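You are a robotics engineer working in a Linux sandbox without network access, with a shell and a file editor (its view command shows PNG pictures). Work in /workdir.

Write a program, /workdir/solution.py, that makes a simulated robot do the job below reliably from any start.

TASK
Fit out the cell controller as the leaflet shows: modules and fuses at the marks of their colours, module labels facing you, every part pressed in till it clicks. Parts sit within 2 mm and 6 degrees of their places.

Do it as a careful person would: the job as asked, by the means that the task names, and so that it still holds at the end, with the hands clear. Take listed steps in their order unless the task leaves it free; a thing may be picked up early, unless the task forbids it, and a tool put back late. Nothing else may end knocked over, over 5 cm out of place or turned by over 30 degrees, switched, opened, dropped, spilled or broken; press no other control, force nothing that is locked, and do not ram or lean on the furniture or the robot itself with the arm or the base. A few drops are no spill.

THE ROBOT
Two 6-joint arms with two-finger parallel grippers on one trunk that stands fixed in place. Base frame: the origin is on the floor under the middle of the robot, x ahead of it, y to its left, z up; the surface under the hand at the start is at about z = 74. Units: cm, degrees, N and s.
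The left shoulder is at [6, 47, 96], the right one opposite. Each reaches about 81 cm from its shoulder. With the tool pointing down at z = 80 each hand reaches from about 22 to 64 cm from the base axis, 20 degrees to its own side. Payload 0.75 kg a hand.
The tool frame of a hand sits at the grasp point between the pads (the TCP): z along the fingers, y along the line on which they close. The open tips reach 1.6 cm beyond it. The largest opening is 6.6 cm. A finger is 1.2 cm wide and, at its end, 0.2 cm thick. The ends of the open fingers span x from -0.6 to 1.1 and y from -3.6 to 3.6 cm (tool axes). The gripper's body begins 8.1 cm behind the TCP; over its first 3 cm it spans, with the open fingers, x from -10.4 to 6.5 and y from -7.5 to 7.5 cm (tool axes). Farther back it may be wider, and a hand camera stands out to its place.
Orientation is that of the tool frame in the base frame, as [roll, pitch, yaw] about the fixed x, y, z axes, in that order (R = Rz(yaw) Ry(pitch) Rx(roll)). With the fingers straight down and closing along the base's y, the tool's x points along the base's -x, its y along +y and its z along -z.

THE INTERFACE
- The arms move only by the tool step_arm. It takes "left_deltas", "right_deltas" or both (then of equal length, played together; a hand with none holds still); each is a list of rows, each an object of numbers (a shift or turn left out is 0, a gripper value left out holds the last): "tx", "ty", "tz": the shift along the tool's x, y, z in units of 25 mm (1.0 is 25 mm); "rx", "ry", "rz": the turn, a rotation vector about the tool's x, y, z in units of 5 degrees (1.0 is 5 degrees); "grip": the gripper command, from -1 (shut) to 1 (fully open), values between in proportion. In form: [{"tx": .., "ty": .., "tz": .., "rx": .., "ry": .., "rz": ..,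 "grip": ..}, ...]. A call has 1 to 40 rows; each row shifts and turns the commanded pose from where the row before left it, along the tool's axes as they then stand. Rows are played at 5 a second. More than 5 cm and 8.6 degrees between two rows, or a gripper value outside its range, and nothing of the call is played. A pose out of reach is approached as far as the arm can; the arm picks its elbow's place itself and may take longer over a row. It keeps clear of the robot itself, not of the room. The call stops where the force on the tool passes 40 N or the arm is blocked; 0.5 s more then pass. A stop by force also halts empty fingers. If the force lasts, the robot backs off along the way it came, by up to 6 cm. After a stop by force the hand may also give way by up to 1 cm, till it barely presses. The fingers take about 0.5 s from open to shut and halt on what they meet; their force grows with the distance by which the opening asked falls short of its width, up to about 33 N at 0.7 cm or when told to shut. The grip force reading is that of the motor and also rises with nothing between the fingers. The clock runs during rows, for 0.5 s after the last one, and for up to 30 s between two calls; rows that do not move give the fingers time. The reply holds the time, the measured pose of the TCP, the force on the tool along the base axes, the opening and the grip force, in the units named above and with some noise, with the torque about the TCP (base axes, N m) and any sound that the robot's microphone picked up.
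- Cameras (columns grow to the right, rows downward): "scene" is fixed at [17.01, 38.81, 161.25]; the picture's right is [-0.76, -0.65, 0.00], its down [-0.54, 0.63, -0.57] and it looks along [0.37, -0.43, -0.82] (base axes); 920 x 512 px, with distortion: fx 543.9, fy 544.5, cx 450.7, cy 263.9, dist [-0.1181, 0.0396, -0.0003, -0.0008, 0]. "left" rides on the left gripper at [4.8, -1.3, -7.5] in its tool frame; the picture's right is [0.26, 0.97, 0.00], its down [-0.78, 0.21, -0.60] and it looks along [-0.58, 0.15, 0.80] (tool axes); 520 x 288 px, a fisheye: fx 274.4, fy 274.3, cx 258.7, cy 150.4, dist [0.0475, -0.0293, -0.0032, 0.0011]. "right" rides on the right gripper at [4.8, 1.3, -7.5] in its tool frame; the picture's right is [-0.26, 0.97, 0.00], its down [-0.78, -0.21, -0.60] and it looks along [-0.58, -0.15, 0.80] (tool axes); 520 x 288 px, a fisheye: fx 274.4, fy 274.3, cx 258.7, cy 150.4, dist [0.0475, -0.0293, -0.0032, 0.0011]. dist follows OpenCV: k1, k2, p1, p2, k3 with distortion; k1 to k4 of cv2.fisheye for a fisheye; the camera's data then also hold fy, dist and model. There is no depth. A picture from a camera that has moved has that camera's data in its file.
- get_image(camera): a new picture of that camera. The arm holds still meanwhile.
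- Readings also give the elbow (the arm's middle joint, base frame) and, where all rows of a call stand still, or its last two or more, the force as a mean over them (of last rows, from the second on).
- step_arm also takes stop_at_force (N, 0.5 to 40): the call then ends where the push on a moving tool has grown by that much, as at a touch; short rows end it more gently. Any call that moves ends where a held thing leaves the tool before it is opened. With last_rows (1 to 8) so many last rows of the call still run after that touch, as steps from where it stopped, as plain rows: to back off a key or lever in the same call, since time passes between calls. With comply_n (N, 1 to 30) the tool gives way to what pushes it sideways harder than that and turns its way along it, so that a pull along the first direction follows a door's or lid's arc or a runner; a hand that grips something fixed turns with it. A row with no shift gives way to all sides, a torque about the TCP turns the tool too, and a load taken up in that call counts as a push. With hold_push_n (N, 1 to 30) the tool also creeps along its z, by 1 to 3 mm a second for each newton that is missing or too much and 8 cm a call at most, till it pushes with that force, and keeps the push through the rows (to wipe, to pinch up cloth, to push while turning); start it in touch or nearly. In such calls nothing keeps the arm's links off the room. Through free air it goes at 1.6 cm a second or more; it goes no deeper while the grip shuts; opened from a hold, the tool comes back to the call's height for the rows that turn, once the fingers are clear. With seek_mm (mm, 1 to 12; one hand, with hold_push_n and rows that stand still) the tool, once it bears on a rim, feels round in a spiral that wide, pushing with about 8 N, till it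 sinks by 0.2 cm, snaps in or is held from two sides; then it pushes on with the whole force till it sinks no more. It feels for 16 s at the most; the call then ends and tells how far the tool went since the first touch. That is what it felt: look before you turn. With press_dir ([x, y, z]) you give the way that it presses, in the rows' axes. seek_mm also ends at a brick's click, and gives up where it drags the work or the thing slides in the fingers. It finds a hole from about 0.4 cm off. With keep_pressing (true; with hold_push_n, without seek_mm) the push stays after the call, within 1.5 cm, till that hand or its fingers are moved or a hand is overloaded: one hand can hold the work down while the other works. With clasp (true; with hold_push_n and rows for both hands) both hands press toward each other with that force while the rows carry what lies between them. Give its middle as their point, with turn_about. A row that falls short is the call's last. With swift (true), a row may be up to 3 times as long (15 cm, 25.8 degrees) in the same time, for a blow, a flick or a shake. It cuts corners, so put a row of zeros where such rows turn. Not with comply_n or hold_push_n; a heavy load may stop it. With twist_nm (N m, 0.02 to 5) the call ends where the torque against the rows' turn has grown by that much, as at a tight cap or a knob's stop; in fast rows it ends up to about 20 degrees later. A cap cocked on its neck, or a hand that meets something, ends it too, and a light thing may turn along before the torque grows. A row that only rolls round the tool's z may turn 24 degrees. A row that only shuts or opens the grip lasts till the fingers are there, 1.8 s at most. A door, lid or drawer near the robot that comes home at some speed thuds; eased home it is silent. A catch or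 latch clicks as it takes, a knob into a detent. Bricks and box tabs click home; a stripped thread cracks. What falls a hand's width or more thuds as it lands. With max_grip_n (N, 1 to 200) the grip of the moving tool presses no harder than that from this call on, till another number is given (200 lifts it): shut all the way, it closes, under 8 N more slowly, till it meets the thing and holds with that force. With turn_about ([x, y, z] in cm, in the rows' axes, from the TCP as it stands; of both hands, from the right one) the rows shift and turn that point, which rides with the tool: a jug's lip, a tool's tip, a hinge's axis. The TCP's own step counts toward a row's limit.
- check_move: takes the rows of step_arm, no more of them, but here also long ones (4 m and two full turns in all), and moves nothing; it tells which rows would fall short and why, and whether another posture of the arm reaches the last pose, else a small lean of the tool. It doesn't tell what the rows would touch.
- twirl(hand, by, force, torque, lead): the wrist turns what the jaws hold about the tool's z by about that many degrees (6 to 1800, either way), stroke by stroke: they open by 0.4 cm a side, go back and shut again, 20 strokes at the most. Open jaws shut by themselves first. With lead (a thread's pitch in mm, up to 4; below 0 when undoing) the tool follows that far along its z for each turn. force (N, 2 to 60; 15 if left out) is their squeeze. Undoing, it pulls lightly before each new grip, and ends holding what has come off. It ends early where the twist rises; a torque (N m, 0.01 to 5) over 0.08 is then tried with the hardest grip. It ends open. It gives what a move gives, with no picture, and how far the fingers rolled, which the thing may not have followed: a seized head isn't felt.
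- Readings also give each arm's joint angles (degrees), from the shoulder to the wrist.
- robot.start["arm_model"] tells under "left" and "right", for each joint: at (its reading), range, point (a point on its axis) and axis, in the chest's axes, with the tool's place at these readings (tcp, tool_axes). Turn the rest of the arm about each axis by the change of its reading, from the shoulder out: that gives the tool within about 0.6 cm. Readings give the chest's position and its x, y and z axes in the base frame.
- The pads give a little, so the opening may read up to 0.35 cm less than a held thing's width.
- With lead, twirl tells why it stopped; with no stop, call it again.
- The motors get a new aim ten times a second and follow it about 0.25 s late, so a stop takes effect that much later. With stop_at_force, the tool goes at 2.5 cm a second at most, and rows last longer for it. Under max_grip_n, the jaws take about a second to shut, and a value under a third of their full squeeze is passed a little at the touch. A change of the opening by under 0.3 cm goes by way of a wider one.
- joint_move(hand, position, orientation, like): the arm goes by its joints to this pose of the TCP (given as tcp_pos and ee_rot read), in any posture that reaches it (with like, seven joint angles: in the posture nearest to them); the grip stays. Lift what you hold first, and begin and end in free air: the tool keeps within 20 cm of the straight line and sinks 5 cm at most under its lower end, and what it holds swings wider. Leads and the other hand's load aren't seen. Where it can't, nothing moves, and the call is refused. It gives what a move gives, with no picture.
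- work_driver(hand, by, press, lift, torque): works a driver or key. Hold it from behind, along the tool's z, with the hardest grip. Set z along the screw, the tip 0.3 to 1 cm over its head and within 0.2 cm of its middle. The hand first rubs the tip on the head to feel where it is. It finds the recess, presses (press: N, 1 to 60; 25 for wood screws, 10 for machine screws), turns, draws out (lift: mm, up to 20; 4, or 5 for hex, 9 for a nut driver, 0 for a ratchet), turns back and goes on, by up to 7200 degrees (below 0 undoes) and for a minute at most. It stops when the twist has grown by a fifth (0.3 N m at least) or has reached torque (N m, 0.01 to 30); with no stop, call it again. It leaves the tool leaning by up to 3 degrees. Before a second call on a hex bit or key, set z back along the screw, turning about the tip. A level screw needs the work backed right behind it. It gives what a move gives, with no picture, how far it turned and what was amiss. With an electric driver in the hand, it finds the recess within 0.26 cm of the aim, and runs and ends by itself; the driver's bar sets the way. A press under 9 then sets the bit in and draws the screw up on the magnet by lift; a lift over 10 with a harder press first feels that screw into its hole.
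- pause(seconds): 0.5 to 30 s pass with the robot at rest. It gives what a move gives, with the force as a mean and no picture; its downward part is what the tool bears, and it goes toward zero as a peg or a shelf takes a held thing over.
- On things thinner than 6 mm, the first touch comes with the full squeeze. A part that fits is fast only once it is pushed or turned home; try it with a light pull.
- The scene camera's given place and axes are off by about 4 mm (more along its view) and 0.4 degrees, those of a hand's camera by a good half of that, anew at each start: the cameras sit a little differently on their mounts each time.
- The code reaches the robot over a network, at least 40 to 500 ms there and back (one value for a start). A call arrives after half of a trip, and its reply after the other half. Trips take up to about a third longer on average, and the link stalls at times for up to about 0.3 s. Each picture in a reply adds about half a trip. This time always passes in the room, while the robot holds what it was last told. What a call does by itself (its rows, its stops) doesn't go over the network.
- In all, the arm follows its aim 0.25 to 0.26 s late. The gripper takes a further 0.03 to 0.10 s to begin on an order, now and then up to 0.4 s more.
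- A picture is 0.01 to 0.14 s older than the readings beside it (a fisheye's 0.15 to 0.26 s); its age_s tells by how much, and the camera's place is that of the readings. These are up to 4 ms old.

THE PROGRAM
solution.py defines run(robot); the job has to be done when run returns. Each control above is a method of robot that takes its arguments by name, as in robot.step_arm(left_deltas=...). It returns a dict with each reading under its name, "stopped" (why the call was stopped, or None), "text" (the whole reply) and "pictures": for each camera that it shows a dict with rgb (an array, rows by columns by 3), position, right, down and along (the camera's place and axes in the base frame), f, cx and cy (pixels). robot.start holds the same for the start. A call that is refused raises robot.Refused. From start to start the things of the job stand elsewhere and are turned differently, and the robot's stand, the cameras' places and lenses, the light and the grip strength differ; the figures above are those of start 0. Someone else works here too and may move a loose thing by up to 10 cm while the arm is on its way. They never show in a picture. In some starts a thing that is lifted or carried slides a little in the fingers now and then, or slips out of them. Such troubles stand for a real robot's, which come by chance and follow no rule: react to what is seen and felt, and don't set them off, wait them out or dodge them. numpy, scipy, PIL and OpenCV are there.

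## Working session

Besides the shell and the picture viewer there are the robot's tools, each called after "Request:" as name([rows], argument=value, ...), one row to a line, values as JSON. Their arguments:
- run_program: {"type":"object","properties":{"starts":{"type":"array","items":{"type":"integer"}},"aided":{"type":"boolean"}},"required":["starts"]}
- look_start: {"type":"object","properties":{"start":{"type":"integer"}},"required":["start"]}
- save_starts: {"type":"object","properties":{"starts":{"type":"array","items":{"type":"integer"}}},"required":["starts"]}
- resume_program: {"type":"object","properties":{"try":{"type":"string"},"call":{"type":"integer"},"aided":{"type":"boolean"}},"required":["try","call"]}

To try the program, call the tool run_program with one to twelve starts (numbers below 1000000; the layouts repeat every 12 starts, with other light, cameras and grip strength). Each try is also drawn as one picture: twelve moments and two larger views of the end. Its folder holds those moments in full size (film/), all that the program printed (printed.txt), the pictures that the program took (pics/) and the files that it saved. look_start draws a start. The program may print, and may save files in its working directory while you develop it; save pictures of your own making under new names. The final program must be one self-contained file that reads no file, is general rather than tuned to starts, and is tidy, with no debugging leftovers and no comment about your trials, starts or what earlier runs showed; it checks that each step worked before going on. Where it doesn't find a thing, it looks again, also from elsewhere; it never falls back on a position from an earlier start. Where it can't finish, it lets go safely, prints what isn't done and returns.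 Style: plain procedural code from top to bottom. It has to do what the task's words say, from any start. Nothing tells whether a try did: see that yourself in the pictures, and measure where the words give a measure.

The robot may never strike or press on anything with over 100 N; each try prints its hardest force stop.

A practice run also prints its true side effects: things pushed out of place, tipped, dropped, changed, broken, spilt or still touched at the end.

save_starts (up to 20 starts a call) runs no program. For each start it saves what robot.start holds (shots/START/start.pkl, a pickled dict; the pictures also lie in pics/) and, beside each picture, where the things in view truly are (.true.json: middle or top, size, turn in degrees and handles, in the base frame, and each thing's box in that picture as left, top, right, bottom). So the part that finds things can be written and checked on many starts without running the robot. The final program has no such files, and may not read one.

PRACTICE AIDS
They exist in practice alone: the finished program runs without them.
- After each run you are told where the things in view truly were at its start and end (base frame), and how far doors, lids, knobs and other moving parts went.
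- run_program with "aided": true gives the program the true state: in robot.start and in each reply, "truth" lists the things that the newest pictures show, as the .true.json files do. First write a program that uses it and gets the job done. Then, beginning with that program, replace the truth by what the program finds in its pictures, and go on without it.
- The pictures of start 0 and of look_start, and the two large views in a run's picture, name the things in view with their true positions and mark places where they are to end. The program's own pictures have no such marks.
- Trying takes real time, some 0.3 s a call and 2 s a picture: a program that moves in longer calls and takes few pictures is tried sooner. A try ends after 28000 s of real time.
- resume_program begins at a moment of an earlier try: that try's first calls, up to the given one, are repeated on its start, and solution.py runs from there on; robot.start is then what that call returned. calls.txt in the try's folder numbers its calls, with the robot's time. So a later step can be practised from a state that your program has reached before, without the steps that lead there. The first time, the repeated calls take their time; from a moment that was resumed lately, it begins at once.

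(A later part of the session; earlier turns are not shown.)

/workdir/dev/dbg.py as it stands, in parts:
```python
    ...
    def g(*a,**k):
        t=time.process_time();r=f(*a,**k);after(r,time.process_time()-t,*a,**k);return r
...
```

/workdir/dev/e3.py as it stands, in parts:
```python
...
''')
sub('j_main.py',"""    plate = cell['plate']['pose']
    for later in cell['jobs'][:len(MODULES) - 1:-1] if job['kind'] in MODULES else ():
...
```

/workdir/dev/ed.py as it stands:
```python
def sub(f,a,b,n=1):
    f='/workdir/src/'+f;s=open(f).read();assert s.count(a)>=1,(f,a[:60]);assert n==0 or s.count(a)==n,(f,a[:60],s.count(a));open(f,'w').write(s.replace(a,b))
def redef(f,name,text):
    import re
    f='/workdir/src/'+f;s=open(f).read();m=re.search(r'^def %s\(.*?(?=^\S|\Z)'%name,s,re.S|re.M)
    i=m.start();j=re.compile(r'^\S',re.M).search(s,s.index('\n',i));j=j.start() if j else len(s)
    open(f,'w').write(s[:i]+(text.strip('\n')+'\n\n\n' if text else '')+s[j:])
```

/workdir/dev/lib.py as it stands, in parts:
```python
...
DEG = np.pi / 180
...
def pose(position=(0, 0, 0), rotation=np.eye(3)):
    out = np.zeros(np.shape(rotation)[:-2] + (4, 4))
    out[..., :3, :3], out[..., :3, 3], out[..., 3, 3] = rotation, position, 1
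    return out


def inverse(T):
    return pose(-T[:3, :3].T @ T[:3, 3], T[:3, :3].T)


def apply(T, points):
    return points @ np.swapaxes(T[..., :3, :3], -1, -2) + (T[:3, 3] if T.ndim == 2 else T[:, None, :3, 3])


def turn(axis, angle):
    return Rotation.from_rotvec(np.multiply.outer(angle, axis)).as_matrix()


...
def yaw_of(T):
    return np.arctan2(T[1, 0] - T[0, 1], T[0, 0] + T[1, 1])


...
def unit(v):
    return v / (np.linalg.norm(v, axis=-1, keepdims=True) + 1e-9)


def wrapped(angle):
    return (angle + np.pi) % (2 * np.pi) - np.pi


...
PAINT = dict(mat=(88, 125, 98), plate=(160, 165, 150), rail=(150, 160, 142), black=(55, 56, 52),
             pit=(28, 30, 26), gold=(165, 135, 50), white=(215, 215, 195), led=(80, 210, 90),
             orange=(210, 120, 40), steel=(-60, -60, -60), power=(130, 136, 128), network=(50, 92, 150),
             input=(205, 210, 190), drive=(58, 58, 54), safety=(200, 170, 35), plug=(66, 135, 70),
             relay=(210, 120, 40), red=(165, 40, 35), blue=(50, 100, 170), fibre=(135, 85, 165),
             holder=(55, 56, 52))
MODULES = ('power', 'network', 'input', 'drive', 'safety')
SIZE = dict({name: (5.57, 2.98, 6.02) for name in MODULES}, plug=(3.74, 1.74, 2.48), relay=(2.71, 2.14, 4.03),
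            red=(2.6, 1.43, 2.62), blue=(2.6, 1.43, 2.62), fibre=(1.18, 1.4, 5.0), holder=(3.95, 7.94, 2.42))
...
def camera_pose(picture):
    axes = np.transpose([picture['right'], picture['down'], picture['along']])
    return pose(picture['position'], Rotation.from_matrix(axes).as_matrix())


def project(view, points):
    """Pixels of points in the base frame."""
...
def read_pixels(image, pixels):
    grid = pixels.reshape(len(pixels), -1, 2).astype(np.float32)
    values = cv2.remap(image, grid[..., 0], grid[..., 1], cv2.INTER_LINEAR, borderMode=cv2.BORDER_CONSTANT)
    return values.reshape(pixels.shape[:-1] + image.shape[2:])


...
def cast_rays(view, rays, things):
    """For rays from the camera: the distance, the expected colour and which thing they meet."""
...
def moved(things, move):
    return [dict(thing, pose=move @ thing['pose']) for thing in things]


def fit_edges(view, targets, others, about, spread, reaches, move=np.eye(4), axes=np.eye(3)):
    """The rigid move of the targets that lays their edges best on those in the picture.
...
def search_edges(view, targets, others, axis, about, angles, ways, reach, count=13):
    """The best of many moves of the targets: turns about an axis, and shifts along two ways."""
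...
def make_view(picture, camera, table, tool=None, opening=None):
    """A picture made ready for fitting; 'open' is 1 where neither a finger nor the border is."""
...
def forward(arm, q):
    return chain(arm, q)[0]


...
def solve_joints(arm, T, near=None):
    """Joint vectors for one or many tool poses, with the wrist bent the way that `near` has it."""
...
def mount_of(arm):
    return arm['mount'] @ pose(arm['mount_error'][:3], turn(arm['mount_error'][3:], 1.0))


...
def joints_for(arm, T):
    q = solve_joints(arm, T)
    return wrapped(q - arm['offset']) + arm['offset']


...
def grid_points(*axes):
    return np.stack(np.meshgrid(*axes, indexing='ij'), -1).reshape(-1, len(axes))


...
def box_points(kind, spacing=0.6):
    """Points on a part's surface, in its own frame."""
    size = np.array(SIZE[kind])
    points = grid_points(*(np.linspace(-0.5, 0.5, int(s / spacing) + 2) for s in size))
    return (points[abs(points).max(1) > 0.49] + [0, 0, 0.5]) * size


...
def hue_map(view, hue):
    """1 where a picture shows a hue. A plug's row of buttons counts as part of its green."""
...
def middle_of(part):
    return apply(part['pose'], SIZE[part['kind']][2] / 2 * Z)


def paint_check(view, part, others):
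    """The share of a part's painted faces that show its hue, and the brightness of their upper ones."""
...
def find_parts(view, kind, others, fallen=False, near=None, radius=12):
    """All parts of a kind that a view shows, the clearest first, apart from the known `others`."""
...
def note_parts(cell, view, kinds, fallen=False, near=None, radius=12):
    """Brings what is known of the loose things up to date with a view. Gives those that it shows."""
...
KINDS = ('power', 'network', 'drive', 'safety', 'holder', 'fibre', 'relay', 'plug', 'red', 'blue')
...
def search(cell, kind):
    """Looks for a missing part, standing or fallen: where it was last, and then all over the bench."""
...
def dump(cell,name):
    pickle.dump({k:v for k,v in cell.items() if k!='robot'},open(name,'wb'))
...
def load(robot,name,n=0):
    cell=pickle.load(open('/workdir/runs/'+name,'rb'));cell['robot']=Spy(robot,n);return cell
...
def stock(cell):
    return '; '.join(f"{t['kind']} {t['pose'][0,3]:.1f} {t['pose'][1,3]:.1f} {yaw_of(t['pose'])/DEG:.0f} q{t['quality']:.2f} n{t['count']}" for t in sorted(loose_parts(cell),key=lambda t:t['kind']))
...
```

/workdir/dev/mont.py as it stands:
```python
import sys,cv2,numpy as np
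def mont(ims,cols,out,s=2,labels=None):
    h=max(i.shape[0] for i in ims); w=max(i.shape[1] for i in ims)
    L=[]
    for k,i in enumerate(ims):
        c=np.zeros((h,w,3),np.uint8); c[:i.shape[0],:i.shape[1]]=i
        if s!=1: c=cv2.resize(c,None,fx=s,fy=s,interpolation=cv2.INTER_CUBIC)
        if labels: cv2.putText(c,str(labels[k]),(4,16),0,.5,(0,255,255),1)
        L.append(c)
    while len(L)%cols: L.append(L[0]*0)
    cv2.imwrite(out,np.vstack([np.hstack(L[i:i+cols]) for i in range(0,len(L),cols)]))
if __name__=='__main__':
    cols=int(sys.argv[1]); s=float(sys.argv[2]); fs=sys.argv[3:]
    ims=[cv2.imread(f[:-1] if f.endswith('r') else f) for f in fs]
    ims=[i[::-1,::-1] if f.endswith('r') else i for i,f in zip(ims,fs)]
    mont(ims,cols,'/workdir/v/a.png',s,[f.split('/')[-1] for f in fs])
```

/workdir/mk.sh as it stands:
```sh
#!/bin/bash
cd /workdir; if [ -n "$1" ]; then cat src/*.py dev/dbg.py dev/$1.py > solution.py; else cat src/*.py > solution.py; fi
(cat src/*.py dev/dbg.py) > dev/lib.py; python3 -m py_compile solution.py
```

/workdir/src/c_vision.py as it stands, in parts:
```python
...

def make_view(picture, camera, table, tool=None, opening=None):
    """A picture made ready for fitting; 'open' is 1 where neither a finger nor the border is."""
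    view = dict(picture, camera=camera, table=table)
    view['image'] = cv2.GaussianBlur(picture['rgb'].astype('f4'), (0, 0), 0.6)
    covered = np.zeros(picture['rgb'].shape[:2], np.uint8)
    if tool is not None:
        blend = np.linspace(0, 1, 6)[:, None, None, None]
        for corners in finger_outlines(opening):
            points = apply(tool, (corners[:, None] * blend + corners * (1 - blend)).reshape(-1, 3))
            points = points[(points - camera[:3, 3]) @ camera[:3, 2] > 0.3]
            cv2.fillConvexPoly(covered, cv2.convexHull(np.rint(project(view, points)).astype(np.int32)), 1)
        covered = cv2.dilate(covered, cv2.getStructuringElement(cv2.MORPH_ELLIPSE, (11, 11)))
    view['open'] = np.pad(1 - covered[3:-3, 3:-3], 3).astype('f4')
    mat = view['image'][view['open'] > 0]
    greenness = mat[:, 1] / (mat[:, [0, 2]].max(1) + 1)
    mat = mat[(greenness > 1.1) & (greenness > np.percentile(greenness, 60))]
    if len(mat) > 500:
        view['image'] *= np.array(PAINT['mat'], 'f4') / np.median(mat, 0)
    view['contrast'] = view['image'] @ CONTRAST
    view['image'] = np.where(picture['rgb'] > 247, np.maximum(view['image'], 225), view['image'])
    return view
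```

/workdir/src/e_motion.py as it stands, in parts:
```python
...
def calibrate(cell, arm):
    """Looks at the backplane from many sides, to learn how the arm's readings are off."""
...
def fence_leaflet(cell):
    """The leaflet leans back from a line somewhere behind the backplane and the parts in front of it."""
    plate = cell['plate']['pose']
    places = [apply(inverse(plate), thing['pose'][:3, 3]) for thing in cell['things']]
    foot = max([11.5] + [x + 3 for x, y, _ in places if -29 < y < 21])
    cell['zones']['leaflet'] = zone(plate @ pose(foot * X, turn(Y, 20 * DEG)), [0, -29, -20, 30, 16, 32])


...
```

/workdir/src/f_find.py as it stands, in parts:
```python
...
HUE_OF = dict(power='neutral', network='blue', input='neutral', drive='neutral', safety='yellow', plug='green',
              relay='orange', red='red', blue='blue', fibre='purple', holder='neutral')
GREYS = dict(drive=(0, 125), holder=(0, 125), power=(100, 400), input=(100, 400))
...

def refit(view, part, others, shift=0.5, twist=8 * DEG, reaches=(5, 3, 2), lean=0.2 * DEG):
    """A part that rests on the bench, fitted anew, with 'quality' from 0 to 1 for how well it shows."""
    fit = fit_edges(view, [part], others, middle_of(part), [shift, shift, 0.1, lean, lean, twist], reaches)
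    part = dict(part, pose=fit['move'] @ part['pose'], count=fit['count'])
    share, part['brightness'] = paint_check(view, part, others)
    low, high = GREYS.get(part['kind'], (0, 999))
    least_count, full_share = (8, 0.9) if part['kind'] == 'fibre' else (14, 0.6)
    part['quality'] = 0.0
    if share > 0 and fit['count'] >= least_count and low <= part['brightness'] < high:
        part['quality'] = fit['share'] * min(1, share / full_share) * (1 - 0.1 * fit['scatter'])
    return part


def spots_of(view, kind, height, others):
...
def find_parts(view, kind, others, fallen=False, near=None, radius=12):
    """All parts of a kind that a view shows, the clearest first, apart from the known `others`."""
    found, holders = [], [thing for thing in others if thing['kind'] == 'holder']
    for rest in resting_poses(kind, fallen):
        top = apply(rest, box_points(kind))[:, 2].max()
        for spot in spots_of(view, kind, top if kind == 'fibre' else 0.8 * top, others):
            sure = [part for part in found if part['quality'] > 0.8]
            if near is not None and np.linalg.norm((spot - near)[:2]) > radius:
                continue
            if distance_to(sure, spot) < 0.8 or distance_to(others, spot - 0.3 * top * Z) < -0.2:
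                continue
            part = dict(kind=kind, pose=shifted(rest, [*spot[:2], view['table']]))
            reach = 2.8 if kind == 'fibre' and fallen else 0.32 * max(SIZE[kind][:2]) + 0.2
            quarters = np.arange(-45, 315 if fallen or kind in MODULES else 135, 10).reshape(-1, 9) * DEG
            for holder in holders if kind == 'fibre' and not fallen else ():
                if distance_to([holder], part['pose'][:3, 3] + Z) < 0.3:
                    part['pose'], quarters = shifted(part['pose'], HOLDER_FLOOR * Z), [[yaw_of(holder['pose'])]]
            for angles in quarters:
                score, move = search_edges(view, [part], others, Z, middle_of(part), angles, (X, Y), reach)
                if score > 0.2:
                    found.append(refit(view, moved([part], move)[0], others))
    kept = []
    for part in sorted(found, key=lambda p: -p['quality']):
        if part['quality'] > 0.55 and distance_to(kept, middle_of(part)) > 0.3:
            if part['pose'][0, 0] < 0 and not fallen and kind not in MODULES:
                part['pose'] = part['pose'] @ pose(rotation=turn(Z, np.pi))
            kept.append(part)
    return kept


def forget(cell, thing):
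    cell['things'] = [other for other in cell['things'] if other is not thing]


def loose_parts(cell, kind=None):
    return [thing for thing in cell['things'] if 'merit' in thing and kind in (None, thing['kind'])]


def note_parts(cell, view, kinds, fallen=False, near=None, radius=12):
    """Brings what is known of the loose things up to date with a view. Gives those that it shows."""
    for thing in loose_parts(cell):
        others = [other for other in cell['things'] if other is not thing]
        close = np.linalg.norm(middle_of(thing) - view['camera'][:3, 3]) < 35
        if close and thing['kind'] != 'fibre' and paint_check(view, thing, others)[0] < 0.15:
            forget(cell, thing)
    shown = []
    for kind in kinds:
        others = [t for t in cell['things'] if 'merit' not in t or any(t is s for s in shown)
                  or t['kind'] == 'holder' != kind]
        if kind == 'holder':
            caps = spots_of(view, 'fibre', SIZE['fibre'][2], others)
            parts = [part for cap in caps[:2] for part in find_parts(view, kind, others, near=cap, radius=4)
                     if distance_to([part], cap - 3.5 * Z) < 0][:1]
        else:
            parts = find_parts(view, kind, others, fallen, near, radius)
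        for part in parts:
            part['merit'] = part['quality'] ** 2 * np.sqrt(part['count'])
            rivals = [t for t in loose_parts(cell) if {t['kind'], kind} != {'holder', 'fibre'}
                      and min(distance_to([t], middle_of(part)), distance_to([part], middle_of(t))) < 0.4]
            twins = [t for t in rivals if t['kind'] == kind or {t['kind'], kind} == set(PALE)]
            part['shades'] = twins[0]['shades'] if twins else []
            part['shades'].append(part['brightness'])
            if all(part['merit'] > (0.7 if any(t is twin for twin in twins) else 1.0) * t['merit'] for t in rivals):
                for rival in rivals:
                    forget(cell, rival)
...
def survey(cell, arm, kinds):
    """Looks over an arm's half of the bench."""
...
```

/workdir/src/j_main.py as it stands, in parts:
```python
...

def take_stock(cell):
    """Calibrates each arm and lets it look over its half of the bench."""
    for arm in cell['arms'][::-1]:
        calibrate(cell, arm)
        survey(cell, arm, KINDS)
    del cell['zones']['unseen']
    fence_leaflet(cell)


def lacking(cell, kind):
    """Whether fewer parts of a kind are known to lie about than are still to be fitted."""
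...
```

View /workdir/v/a.png

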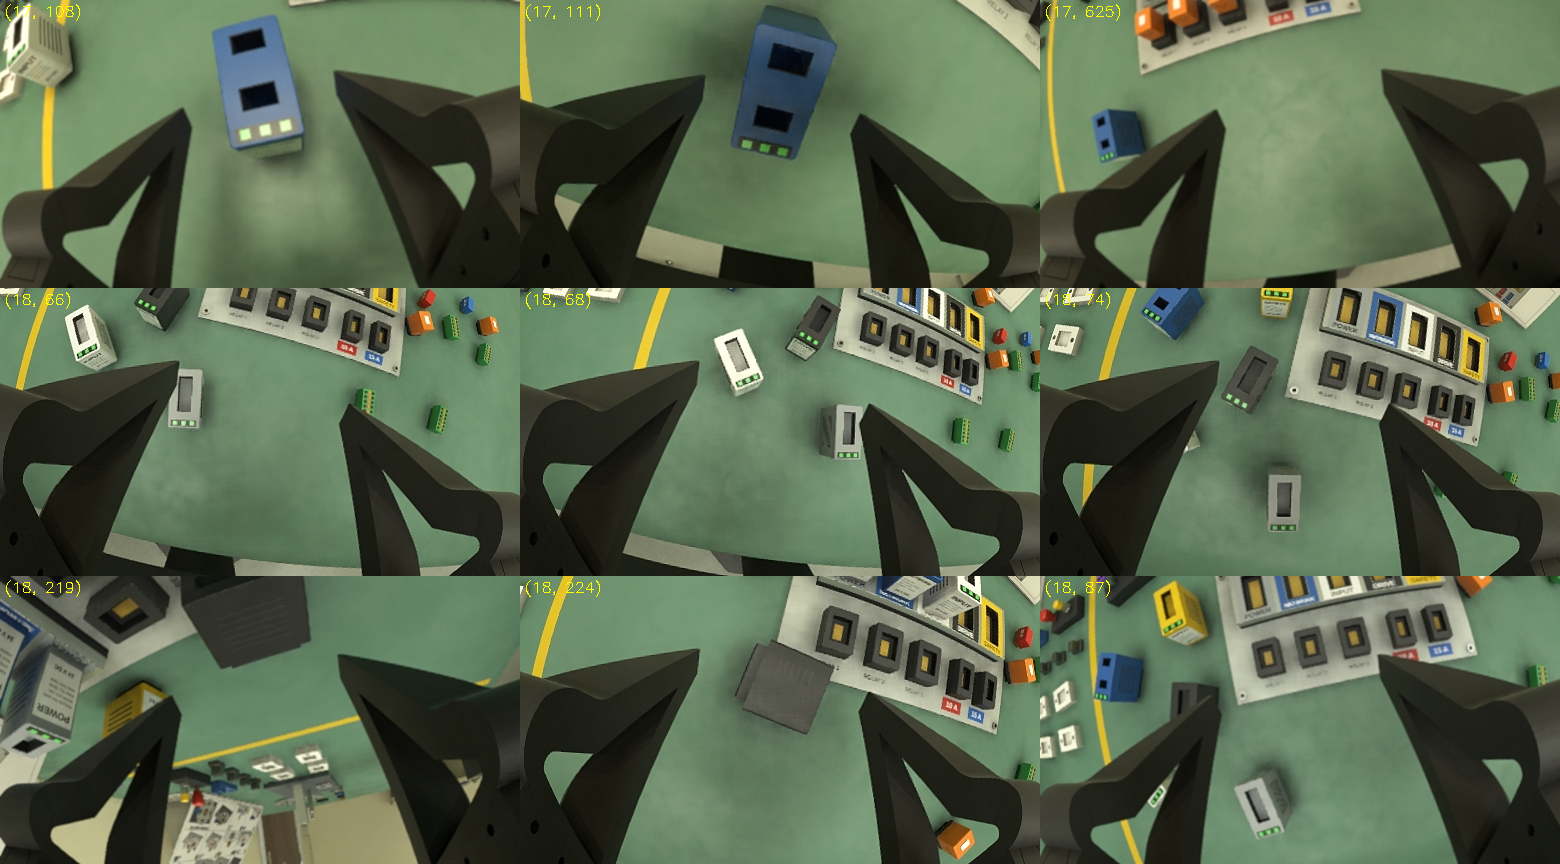

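```bash
cd /workdir/dev; cat > det.py <<'E'
from lib import *
import glob,sys,re
from multiprocessing import Pool
NAME={'terminal':'plug','plug-in':'fuse'}
def getv(f):
    v=pickle.load(open(f,'rb'));return make_view(v,v['camera'],v['table'],v['tool'],v['opening'])
def num(f): return int(re.findall(r'(\d+)\.pkl',f)[0])
def firstcell(run): return pickle.load(open(min(glob.glob(f'/workdir/runs/{run}/cell*.pkl'),key=num),'rb'))
def truths(v,bias=0):
    out=[]
    for t in v['truth'] or []:
        k=t['name'].split()[0];k=NAME.get(k,k)
        if k in SIZE or k=='fuse':
            out.append(dict(kind='red' if k=='fuse' else k,fuse=k=='fuse',tilt=t['tilt'],centre=np.array(t['centre']),pose=pose([*t['centre'][:2],t['foot_top_z'][0]-74+v['table']],turn(Z,(t['yaw']+90)*DEG))))
    return out
def survey_files(run):
    n=int(re.search(r'STOCK (\d+)',open(f'/workdir/runs/{run}/out.txt').read()).group(1))
    return [f for f in sorted(glob.glob(f'/workdir/runs/{run}/v*.pkl'),key=num) if num(f)<=n]
def one(run):
    cell=firstcell(run);res=[]
    for f in survey_files(run):
        v=getv(f);T=truths(v);found={}
        hold=[t for t in cell['things'] if t['kind']=='holder']
        for k in KINDS:
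            if k!='holder': found[k]=find_parts(v,k,[cell['plate']]+hold)
        used=set()
        for t in T:
            ks=['red','blue'] if t['fuse'] else ['power'] if t['kind']=='input' else [t['kind']]
            m=[p for k in ks for p in found[k] if np.linalg.norm((p['pose']-t['pose'])[:2,3])<1.6]
            used|={id(p) for p in m}
            pts=apply(t['pose'],box_points(t['kind']));o=v['camera'][:3,3]
            vis=((read_pixels(v['open'],project(v,pts))>.99)&(cast_rays(v,unit(pts-o),[t]+[x for x in T if x is not t])[2]<=0)).mean()
            d=np.linalg.norm(middle_of(t)-o)
            if m:
                p=max(m,key=lambda p:p['quality']);dy=wrapped(yaw_of(p['pose'])-yaw_of(t['pose']))
                if t['kind'] not in MODULES: dy=wrapped(2*dy)/2
                res.append((run,num(f),t['kind'],'ok' if abs(dy)<10*DEG else 'yaw',vis,d,p['quality'],p['brightness'],t['pose'][:2,3]))
            else: res.append((run,num(f),t['kind'],'miss',vis,d,0,0,t['pose'][:2,3]))
        res+=[(run,num(f),k,'false',1,0,p['quality'],p['brightness'],p['pose'][:2,3]) for k in found for p in found[k] if id(p) not in used]
    return res
if __name__=='__main__':
    runs=sys.argv[1:] or [f'023_start{i}' for i in range(12,24)]
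    R=sum(Pool(2).map(one,runs),[]);pickle.dump(R,open('det.pkl','wb'))
    for k in SIZE:
        G=[r for r in R if r[2]==k];V=[r for r in G if r[3]!='false' and r[4]>.8 and r[5]<38]
        if G: print(k,'visible',len(V),'miss',sum(r[3]=='miss' for r in V),'yaw',sum(r[3]=='yaw' for r in G),'false',sum(r[3]=='false' for r in G),'q',np.percentile([r[6] for r in V if r[3]=='ok'],[5,25,50]),'misses by run',[sum(r[3]=='miss' for r in V if r[0]==x) for x in runs])
E
time python3 det.py
```

```text
power visible 47 miss 8 yaw 0 false 7 q [0.65 0.82 0.86] misses by run [0, 1, 1, 0, 1, 1, 0, 2, 1, 1, 0, 0]
network visible 56 miss 0 yaw 0 false 6 q [0.64 0.88 0.95] misses by run [0, 0, 0, 0, 0, 0, 0, 0, 0, 0, 0, 0]
input visible 42 miss 7 yaw 3 false 0 q [0.65 0.69 0.76] misses by run [0, 0, 1, 1, 0, 0, 1, 0, 1, 1, 2, 0]
drive visible 56 miss 8 yaw 0 false 9 q [0.69 0.87 0.92] misses by run [0, 1, 2, 1, 1, 0, 1, 0, 1, 1, 0, 0]
safety visible 32 miss 0 yaw 3 false 6 q [0.85 0.94 0.96] misses by run [0, 0, 0, 0, 0, 0, 0, 0, 0, 0, 0, 0]
plug visible 207 miss 28 yaw 4 false 21 q [0.58 0.68 0.74] misses by run [0, 2, 1, 0, 1, 3, 2, 6, 2, 2, 8, 1]
relay visible 141 miss 23 yaw 21 false 38 q [0.85 0.94 0.97] misses by run [0, 0, 0, 5, 0, 0, 0, 7, 0, 1, 10, 0]
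red visible 86 miss 23 yaw 4 false 15 q [0.81 0.94 0.97] misses by run [0, 1, 0, 7, 0, 0, 2, 5, 1, 1, 5, 1]Traceback (most recent call last):
  File "/workdir/dev/det.py", line 46, in <module>
    if G: print(k,'visible',len(V),'miss',sum(r[3]=='miss' for r in V),'yaw',sum(r[3]=='yaw' for r in G),'false',sum(r[3]=='false' for r in G),'q',np.percentile([r[6] for r in V if r[3]=='ok'],[5,25,50]),'misses by run',[sum(r[3]=='miss' for r in V if r[0]==x) for x in runs])
                                                                                                                                                   ~~~~~~~~~~~~~^^^^^^^^^^^^^^^^^^^^^^^^^^^^^^^^^^^^^^^^^^^
    return _quantile_unchecked(
        a, q, axis, out, overwrite_input, method, keepdims, weights)
    return _ureduce(a,
                    func=_quantile_ureduce_func,
    ...<5 lines>...
                    overwrite_input=overwrite_input,
                    method=method)
    r = func(a, **kwargs)
    result = _quantile(arr,
                       quantiles=q,
    ...<2 lines>...
                       out=out,
                       weights=wgt)
    slices_having_nans = np.isnan(arr[-1, ...])
                                  ~~~^^^^^^^^^
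IndexError: index -1 is out of bounds for axis 0 with size 0

real	4m12.443s
user	8m15.853s
sys	0m0.639s
```

```bash
cd /workdir/dev; cat > det2.py <<'E'
import pickle,numpy as np,sys
np.set_printoptions(precision=1,suppress=True)
R=pickle.load(open('det.pkl','rb'))
for k in sys.argv[1:]:
    G=[r for r in R if r[2]==k]
    print(k,'MISS',' '.join(f"{r[0][9:]}/{r[1]}:{r[8]}" for r in G if r[3]=='miss' and r[4]>.8 and r[5]<38))
    print(k,'FALSE',' '.join(f"{r[0][9:]}/{r[1]}:{r[8]}q{r[6]:.2f}" for r in G if r[3]=='false'))
    print(k,'YAW',' '.join(f"{r[0][9:]}/{r[1]}:q{r[6]:.2f}v{r[4]:.1f}" for r in G if r[3]=='yaw'))
E
python3 det2.py power input drive network safety relay | sed 's/\[ */[/g; s/  */ /g'
```

```text
power MISS 13/69:[37.5 5.6] 14/27:[44.3 2. ] 16/77:[42.1 14.3] 17/74:[48.3 12.5] 19/30:[43.2 1.5] 19/69:[43.2 1.5] 20/79:[40.6 13.7] 21/7:[38.2 6.4]
power FALSE 15/27:[44.4 7.4]q0.87 15/29:[44.3 7.2]q0.86 19/32:[41.2 2.1]q0.91 21/7:[39.9 7.3]q0.81 22/30:[41.5 4.4]q0.87 22/32:[41.3 4.2]q0.89 23/7:[56.7 24.3]q0.76
power YAW 
input MISS 14/80:[52.4 25.6] 15/80:[60.5 28.1] 18/78:[41.2 18.7] 20/71:[46.1 26.8] 21/79:[39.7 12.8] 22/71:[40.1 20.6] 22/75:[40.1 20.6]
input FALSE 
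input YAW 12/78:q0.57v1.0 20/77:q0.72v0.5 21/30:q0.73v0.6
drive MISS 13/85:[48.7 10.3] 14/80:[49.6 10. ] 14/82:[49.6 10. ] 15/72:[53.4 10.4] 16/85:[50.7 14. ] 18/70:[47.3 11.7] 20/85:[50.7 12. ] 21/7:[54. 11.5]
drive FALSE 12/76:[43.4 12.4]q0.65 15/27:[54.8 9. ]q0.97 15/35:[54.8 9. ]q0.91 19/30:[51.5 14.6]q0.92 19/38:[51.6 14.7]q0.81 21/7:[56.3 11.2]q0.75 22/30:[49.4 9.3]q0.94 22/32:[49.1 9.1]q0.78 22/38:[49.3 9.1]q0.78
drive YAW 
network MISS 
network FALSE 15/27:[44.6 17.3]q0.91 15/35:[44.6 17.2]q0.65 19/30:[49.7 21.9]q0.87 19/38:[49.7 22. ]q0.74 22/30:[50. 19.3]q0.93 23/7:[47.5 20.8]q0.60
network YAW 
safety MISS 
safety FALSE 15/35:[65.9 9.4]q0.95 15/37:[65.8 9.2]q0.94 15/43:[66. 9.3]q0.95 22/38:[63.7 11.8]q0.97 22/46:[63.7 11.8]q0.98 23/7:[57.3 18.6]q0.89
safety YAW 16/38:q0.71v1.0 18/76:q0.69v1.0 23/81:q0.69v0.5
relay MISS 15/37:[65.5 -12.7] 15/37:[54.4 -27.4] 15/41:[54.4 -27.4] 15/43:[65.5 -12.7] 15/43:[54.4 -27.4] 19/36:[55.9 -21.3] 19/36:[58.9 -29.2] 19/38:[55.9 -21.3] 19/40:[55.9 -21.3] 19/40:[58.9 -29.2] 19/44:[55.9 -21.3] 19/46:[55.9 -21.3] 21/40:[54.3 -24.5] 22/30:[45. -17.4] 22/32:[45. -17.4] 22/36:[58.8 -23.8] 22/38:[45. -17.4] 22/40:[45. -17.4] 22/40:[58.8 -23.8] 22/40:[58.8 -35. ] 22/42:[58.8 -35. ] 22/44:[58.8 -35. ] 22/46:[58.8 -23.8]
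relay FALSE 13/7:[60.9 -30.7]q0.85 15/31:[65.9 -14.5]q0.96 15/33:[66.3 -14.3]q0.97 15/37:[55.4 -28.7]q0.97 15/37:[66.5 -14.2]q0.97 15/39:[66.4 -14.3]q0.97 15/41:[66.6 -14.2]q0.98 15/41:[55.4 -28.7]q0.85 15/43:[55.4 -28.7]q0.98 15/43:[66.6 -14.1]q0.94 16/7:[54.9 -38.9]q0.90 19/7:[54.3 -21.2]q0.95 19/7:[56.9 -29. ]q0.94 19/34:[57.4 -28.3]q0.79 19/36:[57.7 -28. ]q0.98 19/38:[54.6 -20. ]q0.96 19/40:[57.8 -27.9]q0.83 19/46:[54.6 -20.2]q0.97 21/7:[52.9 -23.4]q0.88 21/7:[52.6 -29.8]q0.85 22/30:[46.4 -18.6]q0.89 22/32:[46.2 -18.6]q0.94 22/34:[59.7 -25.3]q0.98 22/34:[46.1 -18.5]q0.92 22/36:[59.8 -25.4]q0.97 22/38:[46.3 -18.6]q0.89 22/40:[46.3 -18.6]q0.97 22/40:[59.9 -25.4]q0.96 22/40:[59.6 -36.6]q0.94 22/42:[59.5 -36.5]q0.97 22/42:[59.9 -25.4]q0.97 22/44:[60. -25.5]q0.98 22/44:[59.7 -36.6]q0.97 22/44:[46.6 -19. ]q0.80 22/46:[60. -25.4]q0.98 22/46:[46.4 -18.7]q0.98 23/7:[59.1 -24.1]q0.97 23/7:[59.7 -40.5]q0.85
relay YAW 12/33:q0.94v0.4 12/72:q0.90v0.3 12/76:q0.69v0.9 13/34:q0.82v0.5 13/75:q0.75v0.6 15/31:q0.57v0.5 15/66:q0.56v0.9 15/72:q0.80v1.0 16/34:q0.57v1.0 16/34:q0.59v0.6 16/85:q0.82v0.6 17/31:q0.74v0.5 17/39:q0.84v0.2 17/76:q0.85v0.6 18/33:q0.64v0.5 18/80:q0.81v1.0 20/36:q0.87v0.9 21/42:q0.76v0.8 22/75:q0.91v1.0 22/77:q0.92v0.3 23/38:q0.87v0.8
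```

```bash
cd /workdir/dev; python3 - <<'E'
s=open('det.py').read()
s=s.replace('''def getv(f):
    v=pickle.load(open(f,'rb'));return make_view(v,v['camera'],v['table'],v['tool'],v['opening'])''','''def getv(f,cell=None):
    v=pickle.load(open(f,'rb'))
    if cell:
        arm=cell['arms'][v['side']=='right'];q=solve_joints(arm,camera_pose(v)@inverse(arm['mount']),joints_for(arm,v['tool']))+arm['offset']
        v['tool']=forward(arm,q);v['camera']=v['tool']@mount_of(arm);v['table']=cell['table']
    return make_view(v,v['camera'],v['table'],v['tool'],v['opening'])''').replace("v=getv(f);","v=getv(f,cell);")
s=s.replace("if num(f)<=n]","if 20<num(f)<=n]").replace("if G: print","if V: print")
open('det.py','w').write(s)
E
cat > rep.py <<'E'
from det import *
import lib
def replay(run,verbose=False):
    cell=firstcell(run);cell['things']=[cell['plate']];fg=lib.forget
    for f in survey_files(run):
        v=getv(f,cell)
        def fg2(c,t):
            if verbose and t['kind'] in verbose: print('  ',num(f),'forget',t['kind'],t['pose'][:2,3],'q',round(t['quality'],2),sys._getframe(1).f_lineno,paint_check(v,t,[o for o in c['things'] if o is not t]))
            fg(c,t)
        lib.forget=fg2
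        for p in note_parts(cell,v,KINDS):
            if verbose and p['kind'] in verbose: print(num(f),'add',p['kind'],p['pose'][:2,3],round(yaw_of(p['pose'])/DEG),round(p['quality'],2),p['count'],round(p['brightness']))
    lib.forget=fg
    return cell
if __name__=='__main__':
    print(stock(replay(sys.argv[1],sys.argv[2:])))
E
python3 rep.py 023_start18 power drive input & python3 rep.py 023_start13 power > /tmp/o; wait; cat /tmp/o
```

```text
27 add input [40.79 18.6 ] 38 0.7 58 221
27 add drive [46.77 11.53] -17 0.97 53 54
29 add power [36.18  6.2 ] 9 0.93 40 138
   35 forget drive [46.77 11.53] q 0.97 1076 (np.float32(0.652921), np.float64(51.89115326007326))
35 add drive [46.73 11.53] -15 0.93 53 52
   66 forget power [36.18  6.2 ] q 0.93 1076 (np.float32(0.39455837), np.float64(159.39897402937115))
   66 forget input [40.79 18.6 ] q 0.7 1076 (np.float32(0.9408149), np.float64(222.69891904718565))
   66 forget drive [46.73 11.53] q 0.93 1076 (np.float32(0.7400566), np.float64(63.12783385114699))
66 add power [36.08  5.97] 9 0.89 54 156
66 add input [40.71 18.5 ] 36 0.69 63 222
66 add drive [46.77 11.49] -17 0.96 55 63
   68 forget power [36.08  5.97] q 0.89 1076 (np.float32(0.8199564), np.float64(157.63124172539548))
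   68 forget input [40.71 18.5 ] q 0.69 1076 (np.float32(0.97389996), np.float64(225.0000005996761))
   68 forget drive [46.77 11.49] q 0.96 1076 (np.float32(0.8902194), np.float64(65.9867173469078))
68 add power [36.09  6.04] 10 0.97 87 157
68 add input [40.68 18.58] 36 0.89 59 225
68 add drive [46.75 11.55] -16 0.98 69 66
   72 forget power [36.09  6.04] q 0.97 1056 (np.float32(0.095606185), np.float64(106.30455138514947))
   72 forget drive [46.75 11.55] q 0.98 1056 (np.float32(0.10683071), np.float64(78.78949966761978))
   72 forget input [40.68 18.58] q 0.89 1076 (np.float32(0.9847491), np.float64(215.42594979925443))
72 add input [40.63 18.62] 36 0.87 72 214
74 add power [36.05  6.08] 11 0.86 66 138
74 add drive [46.74 11.56] -17 0.9 109 73
   76 forget power [36.05  6.08] q 0.86 1056 (np.float32(0.039962634), np.float64(117.4527354189446))
   76 forget input [40.63 18.62] q 0.87 1076 (np.float32(0.9146511), np.float64(215.9690102474038))
   76 forget drive [46.74 11.56] q 0.9 1076 (np.float32(0.7777368), np.float64(68.09069503973939))
76 add input [40.66 18.68] 35 0.72 84 217
76 add drive [46.66 11.65] -16 0.88 85 67
   80 forget drive [46.66 11.65] q 0.88 1056 (np.float32(0.14168936), np.float64(85.20457454947143))
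blue 64.4 -33.8 -9 q0.99 n29; fibre 68.7 19.0 15 q0.75 n11; fibre 67.7 22.8 15 q0.74 n10; holder 68.2 20.9 15 q0.98 n65; input 40.7 18.7 35 q0.72 n84; network 53.3 21.9 -22 q0.98 n74; plug 56.5 -38.5 -15 q0.73 n23; plug 42.0 -27.8 -9 q0.86 n31; plug 40.8 -14.6 5 q0.72 n23; plug 57.7 -28.9 12 q0.80 n34; red 60.5 -23.2 -22 q0.98 n33; relay 62.4 -39.1 18 q0.98 n25; relay 54.8 -21.3 28 q0.98 n33; relay 65.8 -17.8 14 q0.90 n55; safety 57.8 11.5 7 q0.96 n88
32 add power [37.46  5.58] -13 0.93 41 147
   71 forget power [37.46  5.58] q 0.93 1076 (np.float32(0.5089921), np.float64(162.82084815148326))
71 add power [37.42  5.75] -12 0.76 53 156
   75 forget power [37.42  5.75] q 0.76 1056 (np.float32(0.0077380957), np.float64(102.84801744798196))
77 add power [37.51  5.63] -12 0.85 74 132
   79 forget power [37.51  5.63] q 0.85 1056 (np.float32(0.088350534), np.float64(155.08419897895416))
blue 59.7 -33.9 -14 q0.99 n22; drive 48.6 10.4 16 q0.95 n89; fibre 68.4 16.5 16 q0.77 n12; fibre 67.3 20.4 17 q0.70 n8; holder 67.9 18.5 16 q0.93 n45; input 50.6 26.2 -18 q0.75 n63; network 43.5 18.7 -28 q0.98 n79; plug 53.3 -43.2 9 q0.88 n39; plug 42.3 -33.1 16 q0.84 n22; plug 44.4 -19.4 11 q0.86 n24; plug 59.3 -21.4 -14 q0.85 n38; red 64.9 -25.6 -5 q0.97 n37; relay 43.8 -29.1 -8 q0.98 n47; relay 44.6 -14.2 32 q0.97 n49; relay 58.9 -28.4 -3 q0.98 n53; safety 59.4 20.7 6 q0.89 n113
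```

```bash
cd /workdir/dev; rm -f ../v/a.png; python3 - <<'E'
from det import *
from mont import mont
ims=[]
for s,n in [(18,72),(18,76),(18,80),(13,75),(13,79),(18,66)]:
    run=f'023_start{s}';cell=firstcell(run);v=getv(f'/workdir/runs/{run}/v{n}.pkl',cell)
    im=v['image'].clip(0,255).astype('u1')[:,:,::-1].copy();h=hue_map(v,'neutral')
    im2=im.copy();im2[h>0]=(255,0,255);im2[v['open']==0]//=3
    ims+=[im,im2]
mont(ims,4,'/workdir/v/a.png',.8)
E
```

```text
(no output)
```

View /workdir/v/a.png

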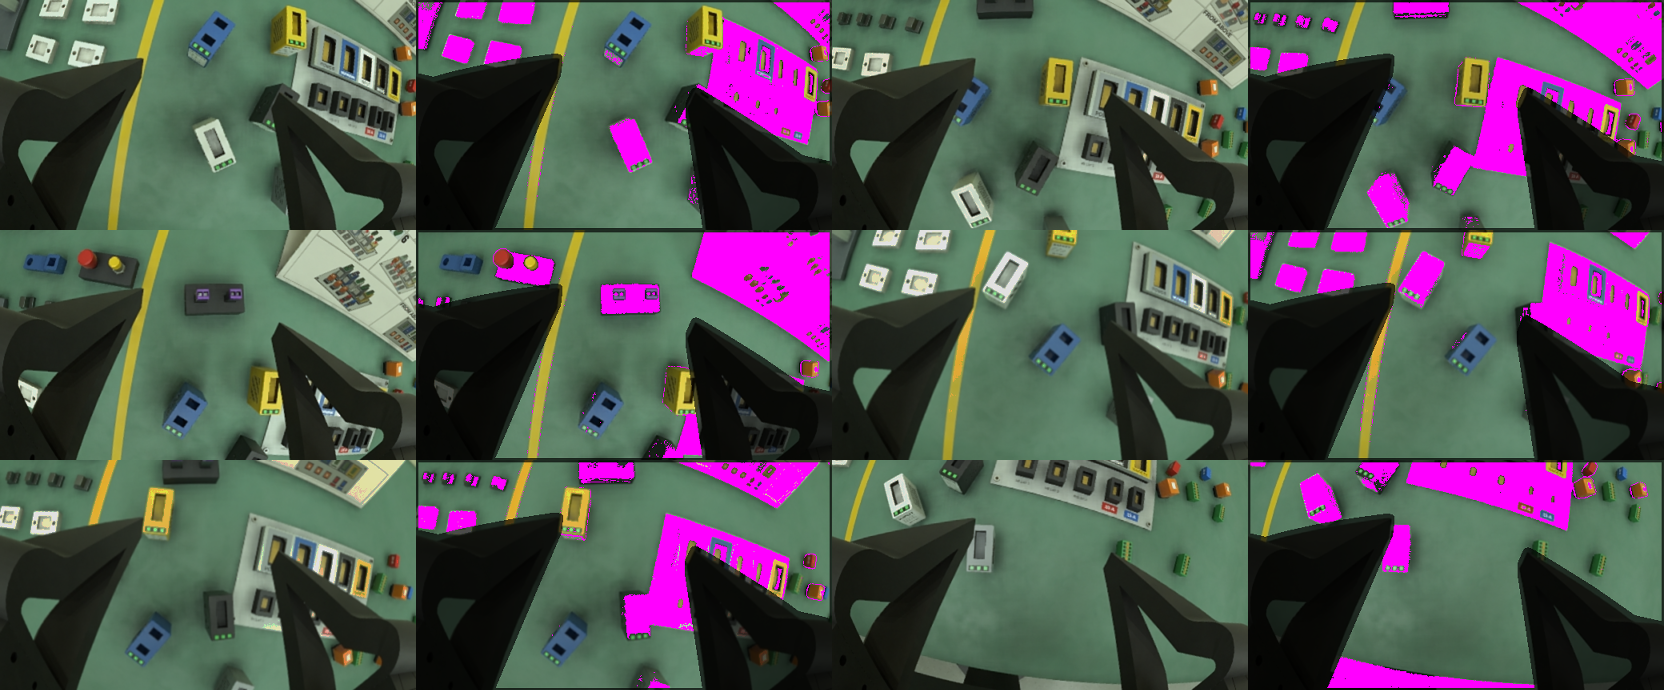

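```bash
cd /workdir/dev; cat > q1.py <<'E'
from det import *
def one(run):
    cell=firstcell(run);res=[];S=survey_files(run)
    for f in sorted(glob.glob(f'/workdir/runs/{run}/v*.pkl'),key=num):
        if num(f)<20: continue
        v=getv(f,cell);T=truths(v);o=v['camera'][:3,3]
        for t in T:
            if t['kind'] not in MODULES or t['tilt']>3 or t['pose'][2,3]>v['table']+.5 or np.linalg.norm(middle_of(t)-o)>38: continue
            oth=[x for x in T if x is not t]+[cell['plate']]
            sc,mv=search_edges(v,[t],oth,Z,middle_of(t),[0.],(X,Y),1.2,17)
            fit=fit_edges(v,moved([t],mv),oth,middle_of(t),[.5,.5,.1,.003,.003,.1],(5,3,2))
            if fit['count']<25 or fit['share']<.55: continue
            Tp=fit['move']@mv@t['pose'];g=[]
            for sg in(1,-1):
                pts=apply(Tp,grid_points([-2.4*sg,-2.26*sg],[-.8,0,.8],[6.07]));px=project(v,pts)
                ok=(read_pixels(v['open'],px)>.99)&(cast_rays(v,unit(pts-o),[dict(t,pose=Tp)]+oth)[2]==0)
                c=read_pixels(v['image'],px)[ok]
                g.append((np.median(c[:,1]/(c[:,[0,2]].max(1)+1)),np.median((c[:,1]-c[:,[0,2]].mean(1))/(c[:,1]+10))) if len(c) else (np.nan,np.nan))
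            res.append((run,num(f),t['kind'],f in S,np.linalg.norm(middle_of(t)-o),fit['share'],fit['count'],*g[0],*g[1]))
    return res
if __name__=='__main__':
    R=sum(Pool(2).map(one,[f'023_start{i}' for i in range(12,24)]+[f'022_start{i}' for i in(1,2,5,6,7,8)]),[]);pickle.dump(R,open('q1.pkl','wb'))
    for k in MODULES:
        for near in(0,1):
            A=np.array([r[4:] for r in R if r[2]==k and (r[4]<20)==near]);pc=lambda x:np.nanpercentile(x,[0,2,10,50,90,98,100])
            print(k,near,len(A),'share',pc(A[:,1])[1:5],'front',pc(A[:,3])[:4],'back',pc(A[:,5])[3:],'| front',pc(A[:,4])[:4],'back',pc(A[:,6])[3:])
E
time python3 q1.py
```

```text
power 0 80 share [0.74 0.78 0.89 1.  ] front [1.16 1.21 1.35 1.66] back [1.07 1.09 1.1  1.1 ] | front [0.17 0.19 0.26 0.39] back [0.08 0.1  0.11 0.16]
power 1 24 share [0.75 0.82 0.95 0.98] front [1.23 1.27 1.4  1.82] back [1.08 1.09 1.1  1.1 ] | front [0.2  0.22 0.29 0.44] back [0.09 0.1  0.1  0.1 ]
network 0 122 share [0.9  0.94 1.   1.  ] front [1.03 1.13 1.31 1.6 ] back [0.72 0.77 0.79 0.81] | front [0.07 0.14 0.27 0.4 ] back [-0.02  0.    0.01  0.03]
network 1 59 share [0.84 0.9  0.95 0.98] front [1.   1.09 1.22 1.94] back [0.68 0.72 0.75 0.77] | front [0.1  0.11 0.2  0.46] back [-0.04 -0.01 -0.    0.01]
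input 0 109 share [0.72 0.78 0.94 1.  ] front [1.21 1.38 1.44 1.66] back [1.   1.05 1.08 1.14] | front [0.19 0.27 0.29 0.39] back [0.03 0.07 0.09 0.17]
input 1 50 share [0.76 0.81 0.91 0.96] front [1.36 1.39 1.5  2.14] back [1.04 1.06 1.08 1.08] | front [0.27 0.28 0.33 0.52] back [0.06 0.1  0.1  0.11]
drive 0 150 share [0.72 0.86 0.97 1.  ] front [1.29 1.38 1.48 1.72] back [1.08 1.1  1.11 1.11] | front [0.22 0.28 0.33 0.41] back [0.08 0.1  0.11 0.11]
drive 1 53 share [0.69 0.72 0.87 0.96] front [1.42 1.44 1.81 2.3 ] back [1.06 1.08 1.09 1.09] | front [0.29 0.3  0.44 0.55] back [0.08 0.09 0.1  0.1 ]
safety 0 110 share [0.78 0.86 0.98 1.  ] front [1.16 1.18 1.51 1.68] back [0.93 1.   1.03 1.08] | front [0.15 0.32 0.37 0.43] back [0.29 0.33 0.34 0.35]
safety 1 51 share [0.74 0.85 0.94 0.98] front [1.9  1.91 2.02 2.32] back [0.9  0.94 1.   1.  ] | front [0.46 0.46 0.48 0.54] back [0.27 0.33 0.34 0.34]
real	0m20.201s
user	0m33.489s
sys	0m1.646s
```

```bash
cd /workdir/dev; python3 - <<'E'
from ed import *
redef('f_find.py','paint_check','''
def shown_colours(view, part, others, points):
    """The pixels of points on a part, the colours expected there, and whether they are on the part and in view."""
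    points = apply(part['pose'], points)
    pixels = project(view, points)
    _, colour, owner = cast_rays(view, unit(points - view['camera'][:3, 3]), [part] + others)
    return pixels, colour * (owner == 0)[:, None], read_pixels(view['open'], pixels) > 0.99


def painted(colours, paint):
    return unit(colours) @ unit(np.array(PAINT[paint], float)) > 0.99999


def paint_check(view, part, others):
    """The share of a part's paint that shows its hue, the brightness of its upper faces, and their share in view.

    The sides of grey parts mirror the mat, so only their upper faces count.
    """
    kind, centre = part['kind'], SIZE[part['kind']][2] * 0.6 * Z
    points = (box_points(kind, 0.45) - centre) * 0.85 + centre
    if kind == 'fibre':
        points = grid_points([-0.45, 0.45], np.linspace(-0.5, 0.5, 5), [4.75, 4.95])
    pixels, colours, in_view = shown_colours(view, part, others, points)
    light = painted(colours, kind) * colours[:, 1] / PAINT[kind][1]
    upper = light > max(0.1, light.max() - 0.1)
    counted = in_view & (upper if kind in GREYS else light > 0)
    if counted.sum() < 8 or not in_view[upper].any():
        return 0.0, 0.0, 0.0
    brightness = read_pixels(view['image'], pixels[upper & in_view])[:, 1] / light[upper & in_view]
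    return (read_pixels(hue_map(view, HUE_OF[kind]), pixels[counted]).mean(), np.median(brightness),
            in_view[upper].mean())


def lamps_of(view, part, others):
    """1 if the lamps at a module's front end show, -1 if they should and do not, and 0 if they are hidden."""
    pixels, colours, in_view = shown_colours(view, part, others, grid_points([-2.4, -2.26], [-0.8, 0, 0.8], [6.07]))
    lit = in_view & painted(colours, 'led')
    if lit.sum() < 2 or part['pose'][:3, 2] @ unit(view['camera'][:3, 3] - middle_of(part)) < 0.4:
        return 0
    least = min(1.15, greenness(np.array(PAINT[part['kind']])) + 0.3)
    return 1 if np.median(greenness(read_pixels(view['image'], pixels[lit]))) > least else -1
''')
redef('f_find.py','refit','''
def refit(view, part, others, shift=0.5, twist=8 * DEG, reaches=(5, 3, 2), lean=0.2 * DEG):
    """A part that rests on the bench, fitted anew, with 'quality' from 0 to 1 for how well it shows."""
    fit = fit_edges(view, [part], others, middle_of(part), [shift, shift, 0.1, lean, lean, twist], reaches)
    part = dict(part, pose=fit['move'] @ part['pose'], count=fit['count'], quality=0.0)
    share, part['brightness'], _ = paint_check(view, part, others)
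    part['lamps'] = lamps_of(view, part, others) if part['kind'] in MODULES else 1
    low, high = GREYS.get(part['kind'], (0, 999))
    least_count, full_share = (8, 0.9) if part['kind'] == 'fibre' else (14, 0.6)
    if fit['count'] >= least_count and low <= part['brightness'] < high and part['lamps'] >= 0:
        part['quality'] = fit['share'] * min(1, share / full_share) * (1 - 0.1 * fit['scatter'])
    return part
''')
sub('f_find.py','''        others = [other for other in cell['things'] if other is not thing]
        close = np.linalg.norm(middle_of(thing) - view['camera'][:3, 3]) < 35
        if close and thing['kind'] != 'fibre' and paint_check(view, thing, others)[0] < 0.15:
            forget(cell, thing)
''','''        share, _, in_view = paint_check(view, thing, [other for other in cell['things'] if other is not thing])
        close = np.linalg.norm(middle_of(thing) - view['camera'][:3, 3]) < 35
        if close and in_view > 0.8 and share < (0.01 if thing['kind'] == 'fibre' else 0.15):
            forget(cell, thing)
''')
sub('f_find.py',"part['merit'] = part['quality'] ** 2 * np.sqrt(part['count'])","part['merit'] = part['quality'] ** 2 * np.sqrt(part['count']) * (0.5 + 0.5 * part['lamps'])")
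sub('f_find.py',"key=lambda p: -p['quality']):\n        if part['quality'] > 0.55 and","key=lambda p: -p['quality'] - 0.2 * p['lamps']):\n        if part['quality'] > (0.55 if part['lamps'] else 0.7) and")
sub('c_vision.py','''    greenness = mat[:, 1] / (mat[:, [0, 2]].max(1) + 1)
    mat = mat[(greenness > 1.1) & (greenness > np.percentile(greenness, 60))]
''','''    mat = mat[greenness(mat) > max(1.1, np.percentile(greenness(mat), 60))]
''')
sub('c_vision.py','def make_view(','''def greenness(colours):
    return colours[..., 1] / (colours[..., [0, 2]].max(-1) + 1)


def make_view(''')
redef('j_main.py','take_stock','''
def take_stock(cell):
    """Calibrates both arms and lets each look over its half of the bench."""
    for arm in cell['arms'][::-1]:
        calibrate(cell, arm)
    for arm in cell['arms']:
        survey(cell, arm, KINDS)
    del cell['zones']['unseen']
    fence_leaflet(cell)
''')
E
cat >> rep.py <<'E'
E
python3 - <<'E'
s=open('/workdir/dev/rep.py').read()
s=s[:s.index("if __name__")]+'''
def check(run):
    cell=replay(run);T={}
    for f in survey_files(run):
        for t in truths(pickle.load(open(f,'rb'))): T[tuple(t['centre'][:2].round())]=t
    L=[p for p in loose_parts(cell) if p['kind']!='holder'];o=[];E=[]
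    for t in T.values():
        m=[p for p in L if np.linalg.norm((p['pose']-t['pose'])[:2,3])<1.7 and (p['kind']==t['kind'] or t['fuse'] and p['kind']=='blue')]
        if not m: o.append(f"MISS {t['kind']} {t['centre'][:2]}");continue
        p=min(m,key=lambda p:np.linalg.norm((p['pose']-t['pose'])[:2,3]));L=[x for x in L if x is not p];dy=wrapped(yaw_of(p['pose'])-yaw_of(t['pose']))
        if t['kind'] not in MODULES: dy=wrapped(2*dy)/2
        if abs(dy)>10*DEG: o.append(f"YAW {t['kind']} {t['centre'][:2]} {dy/DEG:.0f}")
        E.append((p['pose']-t['pose'])[:2,3])
    o+=[f"FALSE {p['kind']} {p['pose'][:2,3]} q{p['quality']:.2f} n{p['count']}" for p in L]
    return f"{run} {len(T)} bias {np.mean(E,0)} max {abs(E-np.mean(E,0)).max():.2f} holder {len(loose_parts(cell,'holder'))} "+'; '.join(o)
if __name__=='__main__':
    if len(sys.argv)>2: print(stock(replay(sys.argv[1],sys.argv[2:])))
    else:
        for o in Pool(2).imap(check,sorted(os.path.basename(d) for d in glob.glob(f'/workdir/runs/{sys.argv[1]}_*'))): print(o,flush=True)
'''
open('/workdir/dev/rep.py','w').write(s.replace('import lib','import lib,os'))
E
../mk.sh tr; time python3 rep.py 023
```

```text
023_start12 16 bias [0.26 0.02] max 0.36 holder 1 
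023_start13 16 bias [-0.04  0.18] max 0.19 holder 1 
023_start14 16 bias [-0.17  0.56] max 0.47 holder 1 
023_start15 16 bias [ 0.42 -0.05] max 0.38 holder 1 
023_start16 16 bias [-0.02  0.21] max 0.93 holder 1 YAW input [38.9 24.3] 180; FALSE blue [ 79.   -18.59] q0.56 n22
023_start17 16 bias [-0.16 -0.47] max 0.35 holder 1 
023_start18 16 bias [-0.59 -0.09] max 0.22 holder 1 
023_start19 16 bias [-0.44 -0.  ] max 0.16 holder 1 
023_start20 16 bias [0.57 0.75] max 0.42 holder 1 
023_start21 16 bias [-0.42 -0.4 ] max 0.41 holder 1 
023_start22 16 bias [0.25 0.21] max 0.50 holder 1 YAW input [40.1 20.6] 180; YAW relay [ 45.  -17.4] 13
023_start23 16 bias [0.19 0.3 ] max 0.43 holder 1 
real	4m17.429s
user	8m19.747s
sys	0m0.609s
```

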